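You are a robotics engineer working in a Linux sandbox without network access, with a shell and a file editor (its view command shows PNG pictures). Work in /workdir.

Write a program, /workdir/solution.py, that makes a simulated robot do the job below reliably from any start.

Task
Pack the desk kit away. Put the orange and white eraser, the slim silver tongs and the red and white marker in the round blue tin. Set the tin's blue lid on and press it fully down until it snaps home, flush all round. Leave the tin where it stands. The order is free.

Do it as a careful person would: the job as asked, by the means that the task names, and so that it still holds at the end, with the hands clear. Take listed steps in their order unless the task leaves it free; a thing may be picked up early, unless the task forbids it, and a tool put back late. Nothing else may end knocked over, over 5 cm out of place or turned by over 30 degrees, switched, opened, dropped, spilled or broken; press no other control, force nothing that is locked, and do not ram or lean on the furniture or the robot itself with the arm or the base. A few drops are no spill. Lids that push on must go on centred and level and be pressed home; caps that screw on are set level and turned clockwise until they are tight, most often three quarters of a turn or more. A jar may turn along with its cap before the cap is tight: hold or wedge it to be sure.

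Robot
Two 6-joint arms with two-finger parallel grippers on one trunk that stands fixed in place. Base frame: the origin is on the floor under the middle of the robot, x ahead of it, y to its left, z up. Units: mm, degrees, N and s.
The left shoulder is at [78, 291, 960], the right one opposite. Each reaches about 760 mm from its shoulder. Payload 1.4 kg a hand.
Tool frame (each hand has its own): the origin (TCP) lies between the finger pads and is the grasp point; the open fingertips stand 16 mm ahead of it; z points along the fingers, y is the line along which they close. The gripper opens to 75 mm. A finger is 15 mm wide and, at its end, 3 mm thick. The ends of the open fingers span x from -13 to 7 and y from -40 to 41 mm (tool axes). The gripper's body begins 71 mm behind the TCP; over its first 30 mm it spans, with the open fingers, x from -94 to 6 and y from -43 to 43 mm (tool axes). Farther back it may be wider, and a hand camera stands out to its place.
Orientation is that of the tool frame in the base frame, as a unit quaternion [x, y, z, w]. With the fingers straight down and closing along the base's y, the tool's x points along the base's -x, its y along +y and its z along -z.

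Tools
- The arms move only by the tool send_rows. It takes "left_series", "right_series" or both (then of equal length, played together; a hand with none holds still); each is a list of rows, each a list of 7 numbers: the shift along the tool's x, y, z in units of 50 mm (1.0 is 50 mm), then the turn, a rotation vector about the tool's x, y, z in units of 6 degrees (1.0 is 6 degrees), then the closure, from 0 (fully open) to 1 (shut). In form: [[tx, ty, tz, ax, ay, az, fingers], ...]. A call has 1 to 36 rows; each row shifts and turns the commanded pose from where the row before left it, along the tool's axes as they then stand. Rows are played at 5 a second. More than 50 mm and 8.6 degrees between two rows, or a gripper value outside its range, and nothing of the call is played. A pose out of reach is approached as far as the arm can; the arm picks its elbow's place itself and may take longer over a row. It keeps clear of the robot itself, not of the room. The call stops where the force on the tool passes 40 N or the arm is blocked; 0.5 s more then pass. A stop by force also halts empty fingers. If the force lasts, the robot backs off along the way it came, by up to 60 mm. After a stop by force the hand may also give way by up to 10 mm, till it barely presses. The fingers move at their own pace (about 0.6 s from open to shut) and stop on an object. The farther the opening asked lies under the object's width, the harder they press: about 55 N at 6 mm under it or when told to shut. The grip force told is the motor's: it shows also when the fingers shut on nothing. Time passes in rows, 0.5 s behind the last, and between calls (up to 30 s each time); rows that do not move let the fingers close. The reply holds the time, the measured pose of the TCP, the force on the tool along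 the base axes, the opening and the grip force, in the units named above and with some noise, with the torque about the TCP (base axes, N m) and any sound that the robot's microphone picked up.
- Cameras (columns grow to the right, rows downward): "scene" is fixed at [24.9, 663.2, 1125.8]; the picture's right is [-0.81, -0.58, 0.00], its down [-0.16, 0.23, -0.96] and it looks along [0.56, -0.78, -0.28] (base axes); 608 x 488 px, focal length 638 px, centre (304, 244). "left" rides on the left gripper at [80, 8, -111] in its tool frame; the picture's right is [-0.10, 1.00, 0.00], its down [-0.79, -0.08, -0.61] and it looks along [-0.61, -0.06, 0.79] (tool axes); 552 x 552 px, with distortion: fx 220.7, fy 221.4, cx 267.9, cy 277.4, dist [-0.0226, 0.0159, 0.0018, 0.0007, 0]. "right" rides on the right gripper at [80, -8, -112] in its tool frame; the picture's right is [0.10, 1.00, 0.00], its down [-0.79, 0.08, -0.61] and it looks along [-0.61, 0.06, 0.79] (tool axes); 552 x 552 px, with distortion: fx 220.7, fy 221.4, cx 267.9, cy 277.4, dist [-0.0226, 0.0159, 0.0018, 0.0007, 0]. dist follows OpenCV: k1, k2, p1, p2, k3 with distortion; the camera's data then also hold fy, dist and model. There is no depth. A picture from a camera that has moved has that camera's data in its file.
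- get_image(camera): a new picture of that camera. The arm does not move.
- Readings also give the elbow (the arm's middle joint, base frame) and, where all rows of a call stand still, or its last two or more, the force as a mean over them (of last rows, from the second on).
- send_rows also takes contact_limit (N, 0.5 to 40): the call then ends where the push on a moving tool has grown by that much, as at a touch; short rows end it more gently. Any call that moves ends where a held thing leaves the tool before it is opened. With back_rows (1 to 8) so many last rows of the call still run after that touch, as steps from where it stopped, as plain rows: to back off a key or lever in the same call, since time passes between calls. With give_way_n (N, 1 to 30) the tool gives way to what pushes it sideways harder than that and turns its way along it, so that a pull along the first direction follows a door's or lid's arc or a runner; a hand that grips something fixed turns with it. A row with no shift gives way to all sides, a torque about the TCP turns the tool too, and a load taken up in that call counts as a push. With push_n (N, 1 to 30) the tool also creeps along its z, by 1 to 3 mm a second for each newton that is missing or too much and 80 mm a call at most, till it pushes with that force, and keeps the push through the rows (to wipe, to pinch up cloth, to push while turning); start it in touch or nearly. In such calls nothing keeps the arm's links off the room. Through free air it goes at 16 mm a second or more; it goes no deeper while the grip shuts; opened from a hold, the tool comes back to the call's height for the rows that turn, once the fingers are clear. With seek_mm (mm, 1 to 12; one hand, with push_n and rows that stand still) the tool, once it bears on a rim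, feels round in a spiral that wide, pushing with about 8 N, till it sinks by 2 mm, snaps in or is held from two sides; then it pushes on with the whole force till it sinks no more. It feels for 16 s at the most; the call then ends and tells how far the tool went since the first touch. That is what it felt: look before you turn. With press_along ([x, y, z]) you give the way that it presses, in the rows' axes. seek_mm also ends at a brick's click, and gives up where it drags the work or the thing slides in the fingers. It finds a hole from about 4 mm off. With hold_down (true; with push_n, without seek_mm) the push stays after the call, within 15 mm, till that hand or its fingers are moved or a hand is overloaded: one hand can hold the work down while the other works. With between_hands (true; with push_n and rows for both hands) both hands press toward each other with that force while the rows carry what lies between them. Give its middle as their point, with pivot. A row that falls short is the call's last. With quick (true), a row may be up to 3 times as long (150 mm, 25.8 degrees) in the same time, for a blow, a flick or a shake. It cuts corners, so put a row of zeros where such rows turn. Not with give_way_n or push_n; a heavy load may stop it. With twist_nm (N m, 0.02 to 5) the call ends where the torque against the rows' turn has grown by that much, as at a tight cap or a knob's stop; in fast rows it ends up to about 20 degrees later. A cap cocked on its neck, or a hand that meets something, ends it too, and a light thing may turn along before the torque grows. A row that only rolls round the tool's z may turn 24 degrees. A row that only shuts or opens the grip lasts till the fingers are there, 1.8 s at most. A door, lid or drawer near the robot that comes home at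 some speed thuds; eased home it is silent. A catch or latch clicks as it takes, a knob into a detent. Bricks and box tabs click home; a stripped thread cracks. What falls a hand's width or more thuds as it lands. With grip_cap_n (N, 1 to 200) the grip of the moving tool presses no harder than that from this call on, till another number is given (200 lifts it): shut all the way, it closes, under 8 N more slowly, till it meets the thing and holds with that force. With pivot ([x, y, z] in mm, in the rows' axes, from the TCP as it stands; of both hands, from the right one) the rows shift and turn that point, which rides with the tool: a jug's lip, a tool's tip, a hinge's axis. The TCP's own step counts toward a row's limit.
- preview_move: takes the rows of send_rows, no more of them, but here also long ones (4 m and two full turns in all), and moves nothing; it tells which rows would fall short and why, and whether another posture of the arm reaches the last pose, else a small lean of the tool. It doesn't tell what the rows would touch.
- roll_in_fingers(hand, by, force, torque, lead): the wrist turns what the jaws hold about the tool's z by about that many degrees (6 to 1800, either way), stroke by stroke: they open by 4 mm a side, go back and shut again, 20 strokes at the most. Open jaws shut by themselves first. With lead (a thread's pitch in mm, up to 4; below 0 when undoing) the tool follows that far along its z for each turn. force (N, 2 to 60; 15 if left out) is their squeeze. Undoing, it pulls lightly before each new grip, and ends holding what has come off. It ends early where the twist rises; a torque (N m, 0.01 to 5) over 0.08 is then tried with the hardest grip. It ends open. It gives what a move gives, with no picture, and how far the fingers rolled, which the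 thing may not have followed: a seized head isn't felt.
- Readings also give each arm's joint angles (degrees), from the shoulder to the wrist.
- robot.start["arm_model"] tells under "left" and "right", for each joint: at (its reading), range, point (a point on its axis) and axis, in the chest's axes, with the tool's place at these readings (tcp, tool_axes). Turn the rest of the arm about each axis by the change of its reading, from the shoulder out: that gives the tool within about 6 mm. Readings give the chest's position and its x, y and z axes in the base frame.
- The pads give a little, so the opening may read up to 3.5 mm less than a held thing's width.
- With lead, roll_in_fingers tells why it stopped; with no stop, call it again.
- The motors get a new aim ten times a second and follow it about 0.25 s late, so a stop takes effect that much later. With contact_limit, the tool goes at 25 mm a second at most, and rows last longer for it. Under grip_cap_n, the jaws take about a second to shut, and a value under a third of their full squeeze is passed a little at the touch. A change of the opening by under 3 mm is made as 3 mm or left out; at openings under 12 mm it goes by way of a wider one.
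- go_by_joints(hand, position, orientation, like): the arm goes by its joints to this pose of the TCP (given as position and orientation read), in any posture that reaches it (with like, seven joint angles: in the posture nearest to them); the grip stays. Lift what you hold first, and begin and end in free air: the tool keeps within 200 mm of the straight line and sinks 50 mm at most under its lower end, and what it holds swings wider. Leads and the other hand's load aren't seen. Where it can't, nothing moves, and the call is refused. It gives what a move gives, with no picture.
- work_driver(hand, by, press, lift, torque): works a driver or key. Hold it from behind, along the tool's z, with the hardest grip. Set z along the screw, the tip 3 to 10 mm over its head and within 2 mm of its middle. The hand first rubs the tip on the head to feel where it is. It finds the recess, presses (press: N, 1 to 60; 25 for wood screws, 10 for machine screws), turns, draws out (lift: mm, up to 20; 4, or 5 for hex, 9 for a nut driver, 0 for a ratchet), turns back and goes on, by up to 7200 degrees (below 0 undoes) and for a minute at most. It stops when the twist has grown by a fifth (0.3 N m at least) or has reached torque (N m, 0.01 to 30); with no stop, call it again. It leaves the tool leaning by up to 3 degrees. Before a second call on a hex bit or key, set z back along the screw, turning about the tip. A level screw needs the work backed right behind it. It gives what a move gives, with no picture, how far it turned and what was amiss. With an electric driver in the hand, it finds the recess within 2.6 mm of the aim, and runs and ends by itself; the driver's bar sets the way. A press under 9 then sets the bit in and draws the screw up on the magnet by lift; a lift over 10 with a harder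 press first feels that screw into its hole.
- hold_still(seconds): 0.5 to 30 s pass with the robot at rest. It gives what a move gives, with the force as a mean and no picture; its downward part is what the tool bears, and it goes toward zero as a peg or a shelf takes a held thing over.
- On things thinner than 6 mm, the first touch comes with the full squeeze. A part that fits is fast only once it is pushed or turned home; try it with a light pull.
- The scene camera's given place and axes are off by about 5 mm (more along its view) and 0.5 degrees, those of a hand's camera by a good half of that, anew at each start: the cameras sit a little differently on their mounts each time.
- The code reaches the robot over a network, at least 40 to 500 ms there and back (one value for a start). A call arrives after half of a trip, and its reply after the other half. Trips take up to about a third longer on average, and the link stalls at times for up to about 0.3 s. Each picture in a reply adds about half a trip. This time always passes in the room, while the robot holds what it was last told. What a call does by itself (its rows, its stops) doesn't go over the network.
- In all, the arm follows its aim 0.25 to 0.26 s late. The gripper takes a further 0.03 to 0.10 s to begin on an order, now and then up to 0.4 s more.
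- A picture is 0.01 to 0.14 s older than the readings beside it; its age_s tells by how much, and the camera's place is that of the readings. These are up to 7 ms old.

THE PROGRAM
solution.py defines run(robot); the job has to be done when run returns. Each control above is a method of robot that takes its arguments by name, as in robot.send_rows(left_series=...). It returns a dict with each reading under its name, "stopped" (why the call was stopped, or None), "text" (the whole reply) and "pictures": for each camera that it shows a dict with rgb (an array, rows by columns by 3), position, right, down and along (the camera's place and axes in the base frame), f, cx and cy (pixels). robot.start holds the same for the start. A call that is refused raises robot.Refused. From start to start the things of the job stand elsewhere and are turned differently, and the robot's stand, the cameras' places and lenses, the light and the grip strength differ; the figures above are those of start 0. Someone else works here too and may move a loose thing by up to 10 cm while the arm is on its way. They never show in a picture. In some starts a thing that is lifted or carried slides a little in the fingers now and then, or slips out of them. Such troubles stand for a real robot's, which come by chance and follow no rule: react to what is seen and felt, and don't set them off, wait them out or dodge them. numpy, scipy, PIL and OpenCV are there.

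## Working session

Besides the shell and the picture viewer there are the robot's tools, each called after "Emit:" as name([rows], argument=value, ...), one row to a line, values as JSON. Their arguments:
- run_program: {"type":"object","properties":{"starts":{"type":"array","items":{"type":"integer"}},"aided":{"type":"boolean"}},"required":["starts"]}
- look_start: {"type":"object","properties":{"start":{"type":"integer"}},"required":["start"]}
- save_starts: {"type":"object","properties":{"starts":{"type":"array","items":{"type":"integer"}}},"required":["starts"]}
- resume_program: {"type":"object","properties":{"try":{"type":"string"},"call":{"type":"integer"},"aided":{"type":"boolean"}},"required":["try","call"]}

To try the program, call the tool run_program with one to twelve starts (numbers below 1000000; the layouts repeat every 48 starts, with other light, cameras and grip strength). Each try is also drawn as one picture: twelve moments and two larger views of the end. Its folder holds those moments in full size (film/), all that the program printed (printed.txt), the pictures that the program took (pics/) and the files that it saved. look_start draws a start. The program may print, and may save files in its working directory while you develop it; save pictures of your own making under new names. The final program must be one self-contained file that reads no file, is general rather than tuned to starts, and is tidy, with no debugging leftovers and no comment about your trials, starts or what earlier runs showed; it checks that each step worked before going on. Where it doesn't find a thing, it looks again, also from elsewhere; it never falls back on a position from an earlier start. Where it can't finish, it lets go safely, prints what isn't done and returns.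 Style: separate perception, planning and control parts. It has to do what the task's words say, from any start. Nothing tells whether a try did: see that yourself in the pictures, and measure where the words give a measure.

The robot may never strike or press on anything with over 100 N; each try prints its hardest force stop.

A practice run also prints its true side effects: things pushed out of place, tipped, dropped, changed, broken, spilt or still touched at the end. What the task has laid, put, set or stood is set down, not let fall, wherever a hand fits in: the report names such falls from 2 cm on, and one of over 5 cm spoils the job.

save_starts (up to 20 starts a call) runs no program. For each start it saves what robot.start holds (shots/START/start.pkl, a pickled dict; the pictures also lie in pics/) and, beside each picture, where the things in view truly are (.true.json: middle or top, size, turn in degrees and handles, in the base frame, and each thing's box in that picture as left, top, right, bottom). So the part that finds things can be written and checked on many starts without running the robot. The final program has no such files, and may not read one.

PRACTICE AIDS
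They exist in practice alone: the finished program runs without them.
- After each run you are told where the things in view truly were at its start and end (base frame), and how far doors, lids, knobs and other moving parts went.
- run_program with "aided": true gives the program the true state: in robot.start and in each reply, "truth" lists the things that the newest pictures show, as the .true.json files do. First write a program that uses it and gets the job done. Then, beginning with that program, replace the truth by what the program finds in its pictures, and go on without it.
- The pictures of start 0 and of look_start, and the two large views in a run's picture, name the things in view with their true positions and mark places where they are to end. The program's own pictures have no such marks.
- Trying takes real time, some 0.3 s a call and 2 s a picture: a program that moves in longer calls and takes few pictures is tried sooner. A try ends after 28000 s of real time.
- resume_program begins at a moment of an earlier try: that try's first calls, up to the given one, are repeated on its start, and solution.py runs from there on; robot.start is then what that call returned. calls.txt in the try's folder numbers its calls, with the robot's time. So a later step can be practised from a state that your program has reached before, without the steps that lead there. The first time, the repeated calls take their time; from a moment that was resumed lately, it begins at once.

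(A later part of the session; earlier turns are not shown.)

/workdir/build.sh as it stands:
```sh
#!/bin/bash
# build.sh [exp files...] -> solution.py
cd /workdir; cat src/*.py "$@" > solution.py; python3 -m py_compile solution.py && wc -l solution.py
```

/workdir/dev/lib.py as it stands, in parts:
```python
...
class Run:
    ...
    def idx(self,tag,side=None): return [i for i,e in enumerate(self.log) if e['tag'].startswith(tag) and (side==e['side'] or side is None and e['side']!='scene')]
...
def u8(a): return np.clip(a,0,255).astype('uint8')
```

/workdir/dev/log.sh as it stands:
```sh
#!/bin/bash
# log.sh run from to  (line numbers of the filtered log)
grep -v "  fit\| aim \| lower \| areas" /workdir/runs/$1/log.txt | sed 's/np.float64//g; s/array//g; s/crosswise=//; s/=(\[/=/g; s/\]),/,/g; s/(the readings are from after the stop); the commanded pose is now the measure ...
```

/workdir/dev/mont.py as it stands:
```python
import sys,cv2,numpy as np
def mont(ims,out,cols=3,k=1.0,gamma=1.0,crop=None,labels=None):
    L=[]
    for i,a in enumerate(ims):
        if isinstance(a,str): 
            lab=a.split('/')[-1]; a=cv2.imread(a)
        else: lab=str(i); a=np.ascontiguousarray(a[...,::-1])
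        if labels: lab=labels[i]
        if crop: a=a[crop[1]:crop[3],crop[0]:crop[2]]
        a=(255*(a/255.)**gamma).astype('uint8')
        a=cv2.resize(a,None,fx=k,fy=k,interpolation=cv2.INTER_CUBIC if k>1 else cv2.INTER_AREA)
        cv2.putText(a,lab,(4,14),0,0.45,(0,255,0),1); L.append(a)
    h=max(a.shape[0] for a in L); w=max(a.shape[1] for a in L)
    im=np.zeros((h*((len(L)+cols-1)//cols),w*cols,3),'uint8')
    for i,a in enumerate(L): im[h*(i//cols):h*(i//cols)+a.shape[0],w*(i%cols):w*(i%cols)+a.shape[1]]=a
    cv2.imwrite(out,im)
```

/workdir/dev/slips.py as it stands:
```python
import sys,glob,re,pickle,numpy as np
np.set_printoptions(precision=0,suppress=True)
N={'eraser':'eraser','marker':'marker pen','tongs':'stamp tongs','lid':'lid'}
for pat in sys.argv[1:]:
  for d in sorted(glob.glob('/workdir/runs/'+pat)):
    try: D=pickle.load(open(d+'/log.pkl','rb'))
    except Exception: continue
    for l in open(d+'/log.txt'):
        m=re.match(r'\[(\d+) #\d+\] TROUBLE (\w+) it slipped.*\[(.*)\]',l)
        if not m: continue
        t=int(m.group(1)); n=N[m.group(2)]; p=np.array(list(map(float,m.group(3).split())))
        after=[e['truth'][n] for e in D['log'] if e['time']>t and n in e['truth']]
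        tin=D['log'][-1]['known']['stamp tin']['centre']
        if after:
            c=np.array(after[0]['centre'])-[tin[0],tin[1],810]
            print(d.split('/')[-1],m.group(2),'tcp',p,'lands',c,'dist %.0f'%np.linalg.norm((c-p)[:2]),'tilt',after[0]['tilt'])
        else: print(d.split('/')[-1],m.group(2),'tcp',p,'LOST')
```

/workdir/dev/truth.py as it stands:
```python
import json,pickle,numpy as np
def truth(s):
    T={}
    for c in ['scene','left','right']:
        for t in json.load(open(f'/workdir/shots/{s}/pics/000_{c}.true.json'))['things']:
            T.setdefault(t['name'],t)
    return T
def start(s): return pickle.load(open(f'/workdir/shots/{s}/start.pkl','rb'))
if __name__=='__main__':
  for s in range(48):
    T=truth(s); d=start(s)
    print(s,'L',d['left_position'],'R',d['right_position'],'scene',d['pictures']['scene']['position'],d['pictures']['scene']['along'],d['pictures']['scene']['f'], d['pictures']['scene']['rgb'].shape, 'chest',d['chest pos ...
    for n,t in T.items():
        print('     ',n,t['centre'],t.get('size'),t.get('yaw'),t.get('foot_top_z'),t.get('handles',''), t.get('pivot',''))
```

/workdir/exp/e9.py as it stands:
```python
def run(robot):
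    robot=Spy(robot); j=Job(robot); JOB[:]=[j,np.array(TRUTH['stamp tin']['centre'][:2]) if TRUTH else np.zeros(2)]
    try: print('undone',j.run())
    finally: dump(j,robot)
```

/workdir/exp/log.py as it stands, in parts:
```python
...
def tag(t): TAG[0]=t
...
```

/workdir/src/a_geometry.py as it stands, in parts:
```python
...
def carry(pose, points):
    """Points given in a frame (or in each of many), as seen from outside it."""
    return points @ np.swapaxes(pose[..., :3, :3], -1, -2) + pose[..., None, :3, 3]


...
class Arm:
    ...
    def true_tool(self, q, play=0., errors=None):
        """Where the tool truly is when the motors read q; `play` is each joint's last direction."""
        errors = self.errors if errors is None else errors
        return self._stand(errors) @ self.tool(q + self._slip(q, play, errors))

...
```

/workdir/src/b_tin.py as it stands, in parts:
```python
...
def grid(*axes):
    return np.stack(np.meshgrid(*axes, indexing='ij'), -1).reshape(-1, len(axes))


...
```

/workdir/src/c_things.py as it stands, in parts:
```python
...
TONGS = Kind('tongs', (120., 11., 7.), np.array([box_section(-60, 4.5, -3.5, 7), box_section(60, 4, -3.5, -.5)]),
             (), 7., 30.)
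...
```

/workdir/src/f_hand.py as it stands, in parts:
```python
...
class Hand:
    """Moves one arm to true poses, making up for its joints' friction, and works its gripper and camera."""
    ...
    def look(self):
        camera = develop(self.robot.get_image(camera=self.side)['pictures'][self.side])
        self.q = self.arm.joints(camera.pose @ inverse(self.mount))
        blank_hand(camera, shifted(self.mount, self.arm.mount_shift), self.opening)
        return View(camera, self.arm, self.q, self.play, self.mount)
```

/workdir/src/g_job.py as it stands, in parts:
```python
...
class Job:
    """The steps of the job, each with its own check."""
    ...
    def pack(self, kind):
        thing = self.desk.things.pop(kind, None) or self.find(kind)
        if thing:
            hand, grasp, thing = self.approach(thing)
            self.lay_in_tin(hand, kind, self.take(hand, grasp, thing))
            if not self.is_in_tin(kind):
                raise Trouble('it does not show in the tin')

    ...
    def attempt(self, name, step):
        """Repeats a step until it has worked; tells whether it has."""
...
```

Emit:
run_program(starts=[308,323,324,328,329,335,291,319,297,295,293,294], aided=true)

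```text
start 308: the program ran to its end; ended at 476 s after 293 calls; force stops 0; side effects: none; picture: runs/031_start308/film.png
truly, at the start (base frame, mm): eraser middle [528.0, 48.0, 731.0], turned -85.0 degrees; stamp tin middle [656.0, 50.0, 767.0], turned 180.0 degrees; stamp tongs middle [530.0, 224.0, 726.0], turned -179.0 degrees; marker pen middle [730.0, 244.0, 734.0], turned 115.0 degrees; lid middle [606.0, -190.0, 742.0], turned 180.0 degrees; stamp tongs leg middle [530.0, 234.0, 731.0], turned to -0.0 degrees (shut 0.0, open 4.0); hole punch lever middle [676.0, 60.0, 787.0], turned to -0.0 degrees (shut 0.0, open 16.0)
truly, at the end (base frame, mm): stamp tin middle [656.0, 50.0, 767.0], turned 180.0 degrees; lid middle [656.0, 50.0, 813.0], turned -161.0 degrees
truly, parts that move: stamp tongs leg turns from 0 (shut) to 4 (open) degrees: -0 at the start, -0 to 4 on the way, 0 at the end; hole punch lever turns from 0 (shut) to 16 (open) degrees: -0 at the start, -0 to -0 on the way, -0 at the end
tongs: it slipped out of the fingers
tongs: the fingers did not close on it
undone []

start 323: the program ran to its end; ended at 365 s after 227 calls; force stops 0; side effects: none; picture: runs/031_start323/film.png
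truly, at the start (base frame, mm): eraser middle [510.0, -171.0, 731.0], turned -148.0 degrees; stamp tin middle [709.0, 0.0, 767.0], turned 180.0 degrees; stamp tongs middle [632.0, 273.0, 726.0], turned 95.0 degrees; marker pen middle [707.0, 164.0, 734.0], turned -147.0 degrees; lid middle [659.0, -240.0, 742.0], turned 180.0 degrees
truly, at the end (base frame, mm): stamp tin middle [709.0, 0.0, 767.0], turned 180.0 degrees; stamp tongs middle [712.0, -42.0, 768.0], turned 90.0 degrees; marker pen middle [708.0, -39.0, 782.0], turned 178.0 degrees; lid middle [709.0, 0.0, 814.0], turned -161.0 degrees
truly, parts that move: hole punch lever turns from 0 (shut) to 16 (open) degrees: -0 at the start, -0 to -0 on the way, -0 at the end; stamp tongs leg turns from 0 (shut) to 4 (open) degrees: -0 at the start, -0 to 0.7 on the way, 0.4 at the end
undone []

start 324: the program ran to its end; ended at 418 s after 229 calls; force stops 0; side effects: none; picture: runs/031_start324/film.png
truly, at the start (base frame, mm): eraser middle [427.0, 65.0, 731.0], turned -75.0 degrees; stamp tin middle [570.0, 28.0, 767.0], turned 180.0 degrees; stamp tongs middle [534.0, 256.0, 726.0], turned -85.0 degrees; marker pen middle [681.0, 215.0, 734.0], turned 75.0 degrees; lid middle [520.0, -212.0, 742.0], turned -180.0 degrees; stamp tongs leg middle [524.0, 255.0, 731.0], turned to -0.0 degrees (shut 0.0, open 4.0); hole punch lever middle [590.0, 38.0, 787.0], turned to -0.0 degrees (shut 0.0, open 16.0); hole punch middle [590.0, 28.0, 748.0], turned 180.0 degrees
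truly, at the end (base frame, mm): stamp tin middle [570.0, 28.0, 767.0], turned -180.0 degrees; lid middle [570.0, 28.0, 813.0], turned -158.0 degrees
truly, parts that move: stamp tongs leg turns from 0 (shut) to 4 (open) degrees: -0 at the start, -0 to 4 on the way, -0 at the end; hole punch lever turns from 0 (shut) to 16 (open) degrees: -0 at the start, -0 to -0 on the way, -0 at the end
undone []

start 328: the program ran to its end; ended at 430 s after 276 calls; force stops 0; side effects: none; picture: runs/031_start328/film.png
truly, at the start (base frame, mm): eraser middle [589.0, -101.0, 731.0], turned -86.0 degrees; stamp tin middle [717.0, -50.0, 767.0], turned 180.0 degrees; stamp tongs middle [518.0, 199.0, 726.0], turned -143.0 degrees; marker pen middle [720.0, 185.0, 734.0], turned -156.0 degrees; lid middle [667.0, -290.0, 742.0], turned 180.0 degrees; stamp tongs leg middle [512.0, 207.0, 731.0], turned to -0.0 degrees (shut 0.0, open 4.0)
truly, at the end (base frame, mm): stamp tin middle [717.0, -50.0, 767.0], turned 180.0 degrees; marker pen middle [715.0, -90.0, 776.0], turned 178.0 degrees; lid middle [717.0, -50.0, 814.0], turned -160.0 degrees
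truly, parts that move: stamp tongs leg turns from 0 (shut) to 4 (open) degrees: -0 at the start, -0 to 0.5 on the way, -0 at the end; hole punch lever turns from 0 (shut) to 16 (open) degrees: -0 at the start, -0 to -0 on the way, -0 at the end
tongs: it does not show in the tin
undone []

start 329: the program ran to its end; ended at 373 s after 211 calls; force stops 0; side effects: none; picture: runs/031_start329/film.png
truly, at the start (base frame, mm): eraser middle [497.0, -103.0, 731.0], turned 76.0 degrees; stamp tin middle [704.0, 0.0, 767.0], turned 180.0 degrees; stamp tongs middle [549.0, 103.0, 726.0], turned -17.0 degrees; marker pen middle [629.0, 254.0, 734.0], turned 24.0 degrees; lid middle [654.0, -240.0, 742.0], turned 180.0 degrees; stamp tongs leg middle [546.0, 93.0, 731.0], turned to -0.0 degrees (shut 0.0, open 4.0)
truly, at the end (base frame, mm): eraser middle [678.0, -66.0, 735.0], turned 158.0 degrees; stamp tin middle [704.0, 0.0, 767.0], turned 180.0 degrees; stamp tongs middle [691.0, -41.0, 768.0], turned -94.0 degrees; marker pen middle [710.0, -41.0, 781.0], turned -4.0 degrees; lid middle [704.0, 0.0, 814.0], turned -161.0 degrees
truly, parts that move: stamp tongs leg turns from 0 (shut) to 4 (open) degrees: -0 at the start, -0 to 4 on the way, 0.3 at the end; hole punch lever turns from 0 (shut) to 16 (open) degrees: -0 at the start, -0 to -0 on the way, -0 at the end
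undone []

start 335: the program ran to its end; ended at 440 s after 249 calls; force stops 0; side effects: eraser was let fall 4 cm into its place; picture: runs/031_start335/film.png
truly, at the start (base frame, mm): eraser middle [476.0, 28.0, 731.0], turned -1.0 degrees; stamp tin middle [676.0, 0.0, 767.0], turned 180.0 degrees; stamp tongs middle [559.0, 83.0, 726.0], turned 0.0 degrees; marker pen middle [729.0, 196.0, 734.0], turned -113.0 degrees; lid middle [626.0, -240.0, 742.0], turned 180.0 degrees; stamp tongs leg middle [559.0, 73.0, 731.0], turned to -0.0 degrees (shut 0.0, open 4.0)
truly, at the end (base frame, mm): stamp tin middle [676.0, 0.0, 767.0], turned 180.0 degrees; lid middle [676.0, 0.0, 814.0], turned -160.0 degrees
truly, parts that move: stamp tongs leg turns from 0 (shut) to 4 (open) degrees: -0 at the start, -0 to 0.9 on the way, -0 at the end; hole punch lever turns from 0 (shut) to 16 (open) degrees: -0 at the start, -0 to -0 on the way, -0 at the end
undone []

start 291: the program ran to its end; ended at 461 s after 281 calls; force stops 0; side effects: none; picture: runs/031_start291/film.png
truly, at the start (base frame, mm): eraser middle [471.0, -76.0, 731.0], turned 83.0 degrees; stamp tin middle [620.0, -90.0, 767.0], turned 180.0 degrees; stamp tongs middle [601.0, 61.0, 726.0], turned -111.0 degrees; marker pen middle [645.0, 186.0, 734.0], turned -47.0 degrees; lid middle [570.0, -330.0, 742.0], turned 180.0 degrees; hole punch lever middle [640.0, -80.0, 787.0], turned to -0.0 degrees (shut 0.0, open 16.0); hole punch middle [640.0, -90.0, 748.0], turned 180.0 degrees; stamp tongs leg middle [591.0, 64.0, 731.0], turned to -0.0 degrees (shut 0.0, open 4.0)
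truly, at the end (base frame, mm): eraser middle [641.0, -136.0, 777.0], turned 4.0 degrees; stamp tin middle [620.0, -90.0, 767.0], turned 180.0 degrees; stamp tongs middle [618.0, -133.0, 768.0], turned -98.0 degrees; marker pen middle [624.0, -130.0, 793.0], turned -5.0 degrees; lid middle [620.0, -90.0, 814.0], turned -156.0 degrees
truly, parts that move: hole punch lever turns from 0 (shut) to 16 (open) degrees: -0 at the start, -0 to -0 on the way, -0 at the end; stamp tongs leg turns from 0 (shut) to 4 (open) degrees: -0 at the start, -0 to 4 on the way, 0.7 at the end
tongs: it slipped out of the fingers
undone []

start 319: the program ran to its end; ended at 374 s after 237 calls; force stops 0; side effects: none; picture: runs/031_start319/film.png
truly, at the start (base frame, mm): eraser middle [462.0, 1.0, 731.0], turned -146.0 degrees; stamp tin middle [629.0, 0.0, 767.0], turned 180.0 degrees; stamp tongs middle [619.0, 212.0, 726.0], turned -29.0 degrees; marker pen middle [736.0, 256.0, 734.0], turned 43.0 degrees; lid middle [579.0, -240.0, 742.0], turned 180.0 degrees; stamp tongs leg middle [614.0, 203.0, 731.0], turned to -0.0 degrees (shut 0.0, open 4.0); hole punch lever middle [649.0, 10.0, 787.0], turned to -0.0 degrees (shut 0.0, open 16.0)
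truly, at the end (base frame, mm): stamp tin middle [629.0, 0.0, 767.0], turned 180.0 degrees; lid middle [630.0, 0.0, 814.0], turned -159.0 degrees
truly, parts that move: stamp tongs leg turns from 0 (shut) to 4 (open) degrees: -0 at the start, -0 to 2.9 on the way, 0.5 at the end; hole punch lever turns from 0 (shut) to 16 (open) degrees: -0 at the start, -0 to -0 on the way, -0 at the end
undone []

start 297: the program ran to its end; ended at 449 s after 297 calls; force stops 0; side effects: none; picture: runs/031_start297/film.png
truly, at the start (base frame, mm): eraser middle [431.0, -77.0, 731.0], turned 92.0 degrees; stamp tin middle [570.0, -82.0, 767.0], turned 180.0 degrees; stamp tongs middle [615.0, 56.0, 726.0], turned -74.0 degrees; marker pen middle [522.0, 250.0, 734.0], turned -143.0 degrees; lid middle [520.0, -322.0, 742.0], turned 180.0 degrees; hole punch lever middle [590.0, -72.0, 787.0], turned to -0.0 degrees (shut 0.0, open 16.0); hole punch middle [590.0, -82.0, 748.0], turned 180.0 degrees
truly, at the end (base frame, mm): eraser middle [570.0, -154.0, 740.0], turned -177.0 degrees; stamp tin middle [570.0, -82.0, 767.0], turned 180.0 degrees; stamp tongs middle [573.0, -116.0, 768.0], turned -91.0 degrees; marker pen middle [571.0, -139.0, 751.0], turned -179.0 degrees; lid middle [570.0, -82.0, 813.0], turned -151.0 degrees; stamp tongs leg middle [563.0, -116.0, 773.0], turned to -0.0 degrees (shut 0.0, open 4.0)
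truly, parts that move: hole punch lever turns from 0 (shut) to 16 (open) degrees: -0 at the start, -0 to -0 on the way, -0 at the end; stamp tongs leg turns from 0 (shut) to 4 (open) degrees: -0 at the start, -0 to 4 on the way, -0 at the end
tongs: the fingers did not close on it
tongs: the fingers did not close on it
lid: it slipped out of the fingers
undone []

start 295: the program ran to its end; ended at 630 s after 340 calls; force stops 0; side effects: none; picture: runs/031_start295/film.png
truly, at the start (base frame, mm): eraser middle [485.0, -76.0, 731.0], turned -92.0 degrees; stamp tin middle [620.0, -74.0, 767.0], turned 180.0 degrees; stamp tongs middle [512.0, 116.0, 726.0], turned -158.0 degrees; marker pen middle [638.0, 186.0, 734.0], turned -169.0 degrees; lid middle [570.0, -314.0, 742.0], turned 180.0 degrees; stamp tongs leg middle [508.0, 125.0, 731.0], turned to -0.0 degrees (shut 0.0, open 4.0); hole punch lever middle [640.0, -64.0, 787.0], turned to -0.0 degrees (shut 0.0, open 16.0); hole punch middle [640.0, -74.0, 748.0], turned 180.0 degrees
truly, at the end (base frame, mm): eraser middle [660.0, -126.0, 756.0], turned 177.0 degrees; stamp tin middle [620.0, -74.0, 767.0], turned 180.0 degrees; marker pen middle [605.0, -132.0, 761.0], turned 166.0 degrees; lid middle [620.0, -74.0, 814.0], turned -155.0 degrees
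truly, parts that move: stamp tongs leg turns from 0 (shut) to 4 (open) degrees: -0 at the start, -0 to 4 on the way, 0 at the end; hole punch lever turns from 0 (shut) to 16 (open) degrees: -0 at the start, -0 to -0 on the way, -0 at the end
tongs: it slipped out of the fingers
tongs: it slipped out of the fingers
tongs: it slipped out of the fingers
lid: it slipped out of the fingers
undone []

start 293: the program ran to its end; ended at 314 s after 208 calls; force stops 0; side effects: none; picture: runs/031_start293/film.png
truly, at the start (base frame, mm): eraser middle [287.0, 308.0, 731.0], turned -30.0 degrees; stamp tin middle [392.0, 414.0, 767.0], turned -135.0 degrees; stamp tongs middle [190.0, 465.0, 726.0], turned 45.0 degrees; marker pen middle [333.0, 644.0, 734.0], turned 17.0 degrees; lid middle [527.0, 209.0, 742.0], turned -135.0 degrees; hole punch lever middle [399.0, 435.0, 787.0], turned to -0.0 degrees (shut 0.0, open 16.0); hole punch middle [407.0, 428.0, 748.0], turned -135.0 degrees; stamp tongs leg middle [197.0, 458.0, 731.0], turned to -0.0 degrees (shut 0.0, open 4.0)
truly, at the end (base frame, mm): stamp tin middle [392.0, 414.0, 767.0], turned -135.0 degrees; lid middle [392.0, 414.0, 813.0], turned -106.0 degrees
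truly, parts that move: hole punch lever turns from 0 (shut) to 16 (open) degrees: -0 at the start, -0 to -0 on the way, -0 at the end; stamp tongs leg turns from 0 (shut) to 4 (open) degrees: -0 at the start, -0 to 4 on the way, 0.3 at the end
undone []

start 294: the program ran to its end; ended at 418 s after 260 calls; force stops 0; side effects: none; picture: runs/031_start294/film.png
truly, at the start (base frame, mm): eraser middle [420.0, 37.0, 731.0], turned -140.0 degrees; stamp tin middle [532.0, -62.0, 767.0], turned 135.0 degrees; stamp tongs middle [627.0, 53.0, 726.0], turned 64.0 degrees; marker pen middle [642.0, 110.0, 734.0], turned 131.0 degrees; lid middle [327.0, -197.0, 742.0], turned 135.0 degrees; hole punch lever middle [553.0, -69.0, 787.0], turned to -0.0 degrees (shut 0.0, open 16.0); hole punch middle [546.0, -76.0, 748.0], turned 135.0 degrees; rubber stamp middle [532.0, -345.0, 764.0], turned 135.0 degrees
truly, at the end (base frame, mm): eraser middle [472.0, -116.0, 740.0], turned 126.0 degrees; stamp tin middle [532.0, -62.0, 767.0], turned 135.0 degrees; stamp tongs middle [521.0, -102.0, 768.0], turned 46.0 degrees; marker pen middle [492.0, -104.0, 749.0], turned 136.0 degrees; lid middle [532.0, -62.0, 814.0], turned 131.0 degrees; rubber stamp middle [532.0, -345.0, 764.0], turned 135.0 degrees; stamp tongs leg middle [529.0, -109.0, 773.0], turned to -0.0 degrees (shut 0.0, open 4.0); hole punch lever middle [555.0, -68.0, 787.0], turned to -0.0 degrees (shut 0.0, open 16.0); hole punch middle [548.0, -75.0, 748.0], turned 134.0 degrees
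truly, parts that move: hole punch lever turns from 0 (shut) to 16 (open) degrees: -0 at the start, -0 to -0 on the way, -0 at the end; stamp tongs leg turns from 0 (shut) to 4 (open) degrees: -0 at the start, -0 to 4 on the way, -0 at the end
marker: it slipped out of the fingers
undone []
```

```bash
cd /workdir && python3 dev/slips.py '031*'; echo 297; dev/log.sh 031_start297 6 30 150 | grep -v "recheck\|truth hover\|inside\|seen in\|\] tin"; echo 308;  dev/log.sh 031_start308 6 30 150 | grep -v "recheck\|inside\|seen in\|\] tin"; echo 335; grep -v "  fit\| aim " runs/031_start335/log.txt | grep -B8 -A9 "truth set eraser" | sed 's/np.float64//g; s/array//g; s/=(\[/=/g; s/\]),/,/g; s/true-model(out,left,up) //' | cut -c1-130; grep -m2 "inside\|truth set" runs/031_start328/log.txt
```

```text
031_start291 tongs tcp [-10. 206. -29.] lands [-13. 205. -84.] dist 3 tilt 0
031_start294 marker tcp [114. 146.  62.] lands [142. 148. -76.] dist 28 tilt 0
031_start295 tongs tcp [-101.  192.  -24.] lands [-101.  191.  -84.] dist 1 tilt 0
031_start295 tongs tcp [-68. 151.  67.] lands [-101.  166.  -80.] dist 37 tilt 176
031_start295 tongs tcp [-21.  10.  69.] lands [-14. 192. -80.] dist 182 tilt 176
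031_start295 lid tcp [ -44. -243.    2.] lands [ -51. -242.  -68.] dist 7 tilt 0
031_start297 lid tcp [ -21. -199.   82.] lands [ -43. -246.  -68.] dist 52 tilt 0
031_start308 tongs tcp [-30.  29.  70.] lands [-17. 183. -80.] dist 154 tilt 176
297
[109 #76] plan left 2.78 Grasp(False, lean=39.6, along=31.7, roll=-4.6, skew=-20.9, side=-0.2, margin=8.6]))
[109 #76] plan right 6.79 Grasp(False, lean=47.7, along=-22.9, roll=-4.8, skew=-19., side=-0.6, margin=4.]))
[126 #82] down [-4.5  2.1 -0. ]
[128 #84] shut 0.0 [-8.2 -0.1  0.7]
[128 #84] TROUBLE tongs the fingers did not close on it [-570.4   91.6 -811. ]
[152 #100] locate tongs 0.86 [617.8  40.3 729.5]
[152 #100] plan left 2.63 Grasp(False, lean=43., along=18.7, roll=-2.2, skew=-23.3, side=-0.5, margin=8.4]))
[152 #100] plan right 5.76 Grasp(False, lean=45., along=-38.4, roll=-5.5, skew=-7.1, side=-0.8, margin=6.]))
[169 #106] down [-0.1  1.6  2.5]
[172 #108] shut 0.0 [-5.8  2.2 -0.9]
[172 #108] TROUBLE tongs the fingers did not close on it [-570.4   91.6 -811. ]
[195 #124] locate tongs 0.85 [622.7  51.  729.5]
[195 #124] plan left 0.94 Grasp(False, lean=39.8, along=3.5, roll=-2., skew=-3.5, side=-0.7, margin=9.8]))
[210 #132] down [-1.6  1.5  2.5]
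308
[112 #76] plan left 0.69 Grasp(False, lean=42.4, along=9.3, roll=-0.8, skew=0.3, side=-0.7, margin=12.4]))
[124 #80]    truth hover: true-prior [ 2.8 -0. ] true-seen [-0.7  0.7]
[130 #83] down [0.7 0.9 2.2]
[132 #85] shut 7.0 [-3.7  0.8  2.5]
[136 #88]    truth held tongs [0.9 2.1 2.1] tilt 0 model tilt 1.55 z [771.0, 774.0]
[136 #88] release 0.32 air 0.0 [ -6.3 -37.  -32.3]
[141 #89]    !! ['stopped in row 13 (left hand): the held thing left the tool']
[141 #89] TROUBLE tongs it slipped out of the fingers [-29.9  29.3  69.7]
[162 #105] locate tongs 0.86 [638.6 236.8 730.1]
[162 #105] plan left 2.62 Grasp(False, lean=41.5, along=13., roll=-2.8, skew=-27.2, side=-0.6, margin=12.9]))
[162 #105] plan right 169.37 Grasp(False, lean=55., along=-51., roll=-3.7, skew=-26.9, side=-0.4, margin=7.6]))
[173 #109]    truth hover: true-prior [ 0.1 -0.2] true-seen [-4.  -0.4]
[178 #111] down [ 0.2 -0.7  0.4]
[181 #113] shut 0.0 [-4.9 -0.   1.4]
[181 #113] TROUBLE tongs the fingers did not close on it [-655.9  -53.9 -811.6]
[206 #129] locate tongs 0.87 [629.7 245.  730.1]
[206 #129] plan left 2.0 Grasp(False, lean=42.9, along=10.3, roll=-1., skew=-23.1, side=-0.3, margin=14.]))
[206 #129] plan right 168.31 Grasp(False, lean=55., along=-51., roll=-3.4, skew=-25.3, side=-1., margin=9.2]))
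335
[195 #112] down [-0.7  0.7 -1.7]
[198 #114] shut 21.0 [-2.2 -0.4 -1. ]
[202 #117]    truth held eraser [ 0.3 -0.7 -1.1] tilt 2 model tilt 0.99 z [772.0, 785.0]
[202 #117] release 0.79 air 0.16 [-17.7 -36.3 -25.5]
[211 #122] lower -6.0 [ 1.4 -0.9  1.1]
[213 #123] lower 2.0 [-1.1  1.2 -3.6]
[214 #124] lower 10.0 [-3.3  2.7 -8.8]
[217 #125] lower 18.0 [ -4.3   5.4 -12.4]
[217 #126]    truth set eraser [-0.9 -2.1 -0.2] tilt 15 model tilt 14.26 z [765.0, 792.0]
[219 #127]    !! ["left hand out of reach, approached as far as the arm can: row 1 (row 1: the arm can't take that pose from this 
[234 #136] tin [-1.2  0.5  0. ] [-0.8  0.3  0. ]
[234 #136]    areas 0.0 778.5
[234 #136]    seen in tin True
[234 #136]    inside eraser [-12.  -74.7 -75. ] yaw -13.0 tilt 180 [729.0, 741.0] (seen)
[234 #136]    inside stamp tongs [  0.5 -57.  -76. ] yaw 175.0 tilt 90 [727.0, 740.0] (seen)
[234 #136] plan left 4.58 Grasp(crosswise=False, lean=43.7, along=18.7, roll=-20., skew=-27., side=0.8, margin=10.4]))
[234 #136] plan right 184.85 Grasp(crosswise=False, lean=55., along=-58.4, roll=-20., skew=-11.4, side=0.5, margin=7.3]))
[234 #136] draw left 0.02 2.34 [-49.4   7.3   0. ] 52.53
[148 #97]    truth set tongs true-model(out,left,up) [-0.   0.  -0.3] tilt 33 model tilt 37.72 z [758.0, 800.0]
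[163 #107]    inside stamp tongs [ -1. -66. -76.] yaw 177.0 tilt 90 [727.0, 740.0] (seen)
```

```bash
cd /workdir && cat > exp/e17.py <<'E'

_grip=Hand.grip
def _grip2(self,least,most):
    tag('pre'); self.look(); ok=_grip(self,least,most); tag('post'); self.look(); return ok
Hand.grip=_grip2
def _run(self):
    self.attempt('desk', self.learn_the_desk); self.attempt('tongs', lambda: self.pack(TONGS)); return []
Job.run=_run
Job.lay_in_tin=lambda self,h,k,hold: (_ for _ in ()).throw(SystemExit) if False else None
Job.is_in_tin=lambda self,k: k is TONGS and any(len(h.load) for h in self.hands)
E
./build.sh exp/log.py exp/e9.py exp/e17.py
```

```text
1999 solution.py
```

Emit:
run_program(starts=[297,249], aided=true)

```text
start 297: the program ran to its end; ended at 301 s after 194 calls; force stops 0; side effects: none; picture: runs/032_start297/film.png
truly, at the start (base frame, mm): eraser middle [431.0, -77.0, 731.0], turned 92.0 degrees; stamp tin middle [570.0, -82.0, 767.0], turned 180.0 degrees; stamp tongs middle [615.0, 56.0, 726.0], turned -74.0 degrees; marker pen middle [522.0, 250.0, 734.0], turned -143.0 degrees; lid middle [520.0, -322.0, 742.0], turned 180.0 degrees; hole punch lever middle [590.0, -72.0, 787.0], turned to -0.0 degrees (shut 0.0, open 16.0); hole punch middle [590.0, -82.0, 748.0], turned 180.0 degrees
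truly, at the end (base frame, mm): eraser middle [431.0, -77.0, 731.0], turned 92.0 degrees; stamp tin middle [570.0, -82.0, 767.0], turned 180.0 degrees; stamp tongs middle [627.0, 47.0, 726.0], turned -104.0 degrees; marker pen middle [522.0, 250.0, 734.0], turned -143.0 degrees; lid middle [520.0, -322.0, 742.0], turned 180.0 degrees; stamp tongs leg middle [617.0, 50.0, 731.0], turned to -0.0 degrees (shut 0.0, open 4.0); hole punch lever middle [590.0, -72.0, 787.0], turned to -0.0 degrees (shut 0.0, open 16.0); hole punch middle [590.0, -82.0, 748.0], turned 180.0 degrees; rubber stamp middle [770.0, -282.0, 764.0], turned 180.0 degrees
truly, parts that move: hole punch lever turns from 0 (shut) to 16 (open) degrees: -0 at the start, -0 to -0 on the way, -0 at the end; stamp tongs leg turns from 0 (shut) to 4 (open) degrees: -0 at the start, -0 to 2.3 on the way, -0 at the end
tongs: the fingers did not close on it
tongs: the fingers did not close on it
tongs: the fingers did not close on it
tongs: the fingers did not close on it
tongs: the fingers did not close on it
tongs: the fingers did not close on it
undone []

start 249: the program ran to its end; ended at 154 s after 92 calls; force stops 0; side effects: stamp tongs leg is still touched; picture: runs/032_start249/film.png
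truly, at the start (base frame, mm): eraser middle [431.0, -77.0, 731.0], turned 92.0 degrees; stamp tin middle [570.0, -82.0, 767.0], turned 180.0 degrees; stamp tongs middle [615.0, 56.0, 726.0], turned -74.0 degrees; marker pen middle [522.0, 250.0, 734.0], turned -143.0 degrees; lid middle [520.0, -322.0, 742.0], turned 180.0 degrees; hole punch lever middle [590.0, -72.0, 787.0], turned to -0.0 degrees (shut 0.0, open 16.0); hole punch middle [590.0, -82.0, 748.0], turned 180.0 degrees; stamp tongs leg middle [605.0, 53.0, 731.0], turned to -0.0 degrees (shut 0.0, open 4.0)
truly, at the end (base frame, mm): eraser middle [431.0, -77.0, 731.0], turned 92.0 degrees; stamp tin middle [570.0, -82.0, 767.0], turned 180.0 degrees; stamp tongs middle [613.0, 70.0, 768.0], turned -93.0 degrees; marker pen middle [522.0, 250.0, 734.0], turned -143.0 degrees; lid middle [520.0, -322.0, 742.0], turned 180.0 degrees; stamp tongs leg middle [603.0, 71.0, 773.0], turned to -0.0 degrees (shut 0.0, open 4.0); hole punch lever middle [590.0, -72.0, 787.0], turned to -0.0 degrees (shut 0.0, open 16.0); hole punch middle [590.0, -82.0, 748.0], turned 180.0 degrees; rubber stamp middle [770.0, -282.0, 764.0], turned 180.0 degrees
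truly, parts that move: hole punch lever turns from 0 (shut) to 16 (open) degrees: -0 at the start, -0 to -0 on the way, -0 at the end; stamp tongs leg turns from 0 (shut) to 4 (open) degrees: -0 at the start, -0 to 2.8 on the way, -0 at the end
undone []
```

```bash
cd /workdir && dev/log.sh 032_start297 6 70 130 | grep "plan left\|down\|shut"; cd dev; cat > t94.py <<'E'
from lib import *
r=Run(sys.argv[1]); ims=[]
for i in sorted(r.idx('pre')+r.idx('post'))[:12]:
    e=r.log[i]; im=u8(e['pic']['rgb'])[150:300,190:360]
    ims.append(cv2.resize(im,None,fx=1.8,fy=1.8,interpolation=cv2.INTER_CUBIC))
    t=e['truth'].get('stamp tongs'); P=r.arms[e['side']].true_tool(e['q'],e['play'])
    tips=carry(P,grid([-6.,6.],[-1.,1.],[18.])*[1,e['opening']/2+1,1])-r.off
    print(e['tag'],round(e['opening'],1),t and (t['centre'],t['yaw'],t['tilt']),'tip z',tips[:,2]-725)
while len(ims)%4: ims.append(ims[0]*0)
cv2.imwrite('/tmp/a.png',np.vstack([np.hstack(ims[i:i+4]) for i in range(0,len(ims),4)])[...,::-1])
E
python3 t94.py 032_start297
```

```text
[109 #76] plan left 2.77 Grasp(False, lean=42.2, along=33.8, roll=-2.5, skew=-19.7, side=-0.4, margin=7.7]))
[127 #83] down [-2.5 -0.   0.9]
[129 #87] shut 0.0 [-6.   1.3 -1.6]
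[143 #97] plan left 3.34 Grasp(False, lean=42.5, along=44.4, roll=-4.5, skew=-19.2, side=-0.6, margin=8.1]))
[162 #104] down [-1.4  1.   0.6]
[164 #108] shut 0.0 [-5.1  0.2 -0.8]
[178 #118] plan left 2.84 Grasp(False, lean=42.3, along=32.8, roll=-4., skew=-20.3, side=-1., margin=8.6]))
[194 #124] down [0.3 0.  1.4]
[196 #128] shut 0.0 [-5.8  1.4 -1.1]
[210 #138] plan left 2.49 Grasp(False, lean=42.9, along=16.9, roll=-3.8, skew=-22.7, side=-1., margin=9.5]))
[226 #144] down [-4.9  1.8 -0.7]
[229 #148] shut 0.0 [-6.8  2.7 -1.4]
[242 #158] plan left 2.97 Grasp(False, lean=43., along=22.3, roll=-2.2, skew=-25.8, side=-0.6, margin=6.8]))
[258 #165] down [-3.4  1.3  1.1]
[260 #169] shut 0.0 [-8.4  2.9 -3.3]
[274 #179] plan left 2.07 Grasp(False, lean=44., along=9., roll=-3.5, skew=-15.8, side=-0.8, margin=6.9]))
[291 #186] down [-3.1  1.8  0.9]
[293 #190] shut 0.0 [-7.   4.3 -3. ]
pre 36.0 ([615.0, 56.0, 726.0], -74.0, 0) tip z [ 8.7  7.1  0.6 -1. ]
post 0.0 ([616.0, 52.0, 726.0], -75.0, 0) tip z [10.5 10.4  2.2  2.1]
pre 37.0 ([615.0, 49.0, 726.0], -77.0, 0) tip z [10.   6.9  1.8 -1.3]
post 0.0 ([618.0, 50.0, 726.0], -82.0, 0) tip z [10.   9.8  1.7  1.5]
pre 39.0 ([617.0, 50.0, 726.0], -82.0, 0) tip z [ 9.   6.3  1.  -1.7]
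post 0.0 ([622.0, 49.0, 726.0], -87.0, 0) tip z [10.2 10.   1.9  1.8]
pre 42.0 ([621.0, 47.0, 726.0], -88.0, 0) tip z [11.3  8.5  3.   0.2]
post 0.0 ([621.0, 43.0, 726.0], -86.0, 0) tip z [10.5 10.4  2.2  2. ]
pre 38.0 ([623.0, 46.0, 726.0], -86.0, 0) tip z [ 8.9  7.4  0.7 -0.9]
post 0.0 ([625.0, 48.0, 726.0], -93.0, 0) tip z [12.4 12.3  3.9  3.8]
pre 32.2 ([625.0, 48.0, 726.0], -93.0, 0) tip z [ 9.4  7.3  1.  -1.1]
post 0.0 ([627.0, 47.0, 726.0], -104.0, 0) tip z [12.5 12.3  3.9  3.7]
```

View /tmp/a.png

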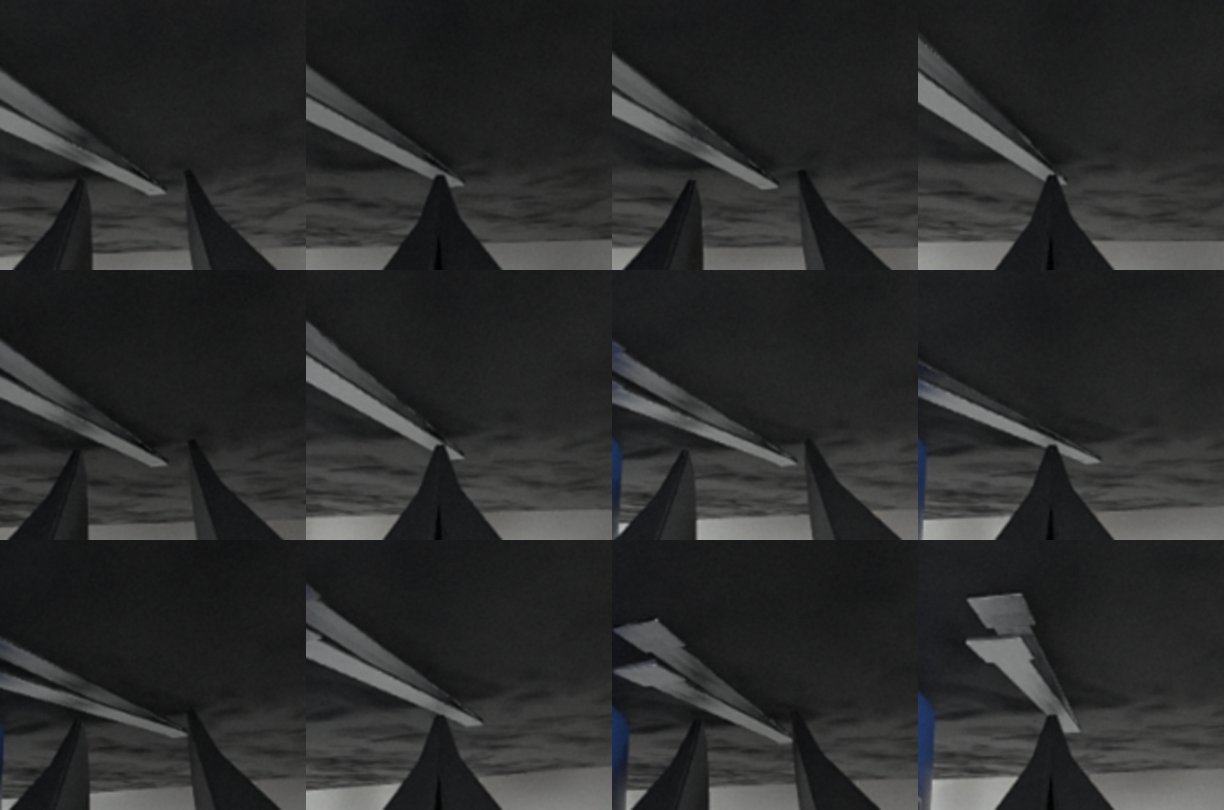

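```bash
cd /workdir && cat > dev/grips.py <<'E'
import sys,glob,re,numpy as np
R=[]
for pat in sys.argv[1:]:
  for d in sorted(glob.glob('/workdir/runs/'+pat)):
    try: L=open(d+'/log.txt').read().split('\n')
    except Exception: continue
    plans=[]; moved=False
    for i,l in enumerate(L):
        m=re.search(r'plan (left|right) (\S+) Grasp\(crosswise=(\w+), (.*)',l)
        if m:
            if m.group(1) in [p[3] for p in plans] or 'plan' not in L[i-1]: plans=[]
            plans.append((float(m.group(2)),[float(x) for x in re.findall(r'\[([^\]]*)\]',m.group(4))],m.group(3),m.group(1)))
        m=re.search(r'\] shut (\S+) \[(.*)\]',l)
        if m and plans:
            c,g,cw,side=min(plans); plans=[]
            nxt=' '.join(L[i+1:i+5]); k=re.search(r'(?:held|TROUBLE) (tongs|eraser|marker|lid)',nxt)
            if k and k.group(1)!='lid': R.append((k.group(1),abs(g[3]),g[0],g[1],g[2],float(m.group(1)),d.split('/')[-1]))
for k in ('tongs','eraser','marker'):
    for lo,hi in ((0,5),(5,10),(10,15),(15,20),(20,36)):
        r=[x for x in R if x[0]==k and lo<=x[1]<hi]
        print(k,lo,hi,'n',len(r),'empty',sum(x[5]<.5 for x in r),[x[6][:3]+x[6][9:] for x in r if x[5]<.5][:8])
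E
python3 dev/grips.py '02[3-9]*' '03*'
```

```text
tongs 0 5 n 102 empty 9 ['024149', '024149', '024149', '024149', '024157', '026165', '026166', '029248']
tongs 5 10 n 7 empty 0 []
tongs 10 15 n 7 empty 0 []
tongs 15 20 n 4 empty 3 ['032297', '032297', '032297']
tongs 20 36 n 9 empty 8 ['023105', '029249', '031297', '031297', '031308', '032297', '032297', '032297']
eraser 0 5 n 88 empty 0 []
eraser 5 10 n 5 empty 0 []
eraser 10 15 n 0 empty 0 []
eraser 15 20 n 0 empty 0 []
eraser 20 36 n 0 empty 0 []
marker 0 5 n 74 empty 1 ['023108']
marker 5 10 n 20 empty 0 []
marker 10 15 n 5 empty 0 []
marker 15 20 n 1 empty 0 []
marker 20 36 n 2 empty 1 ['024180']
```

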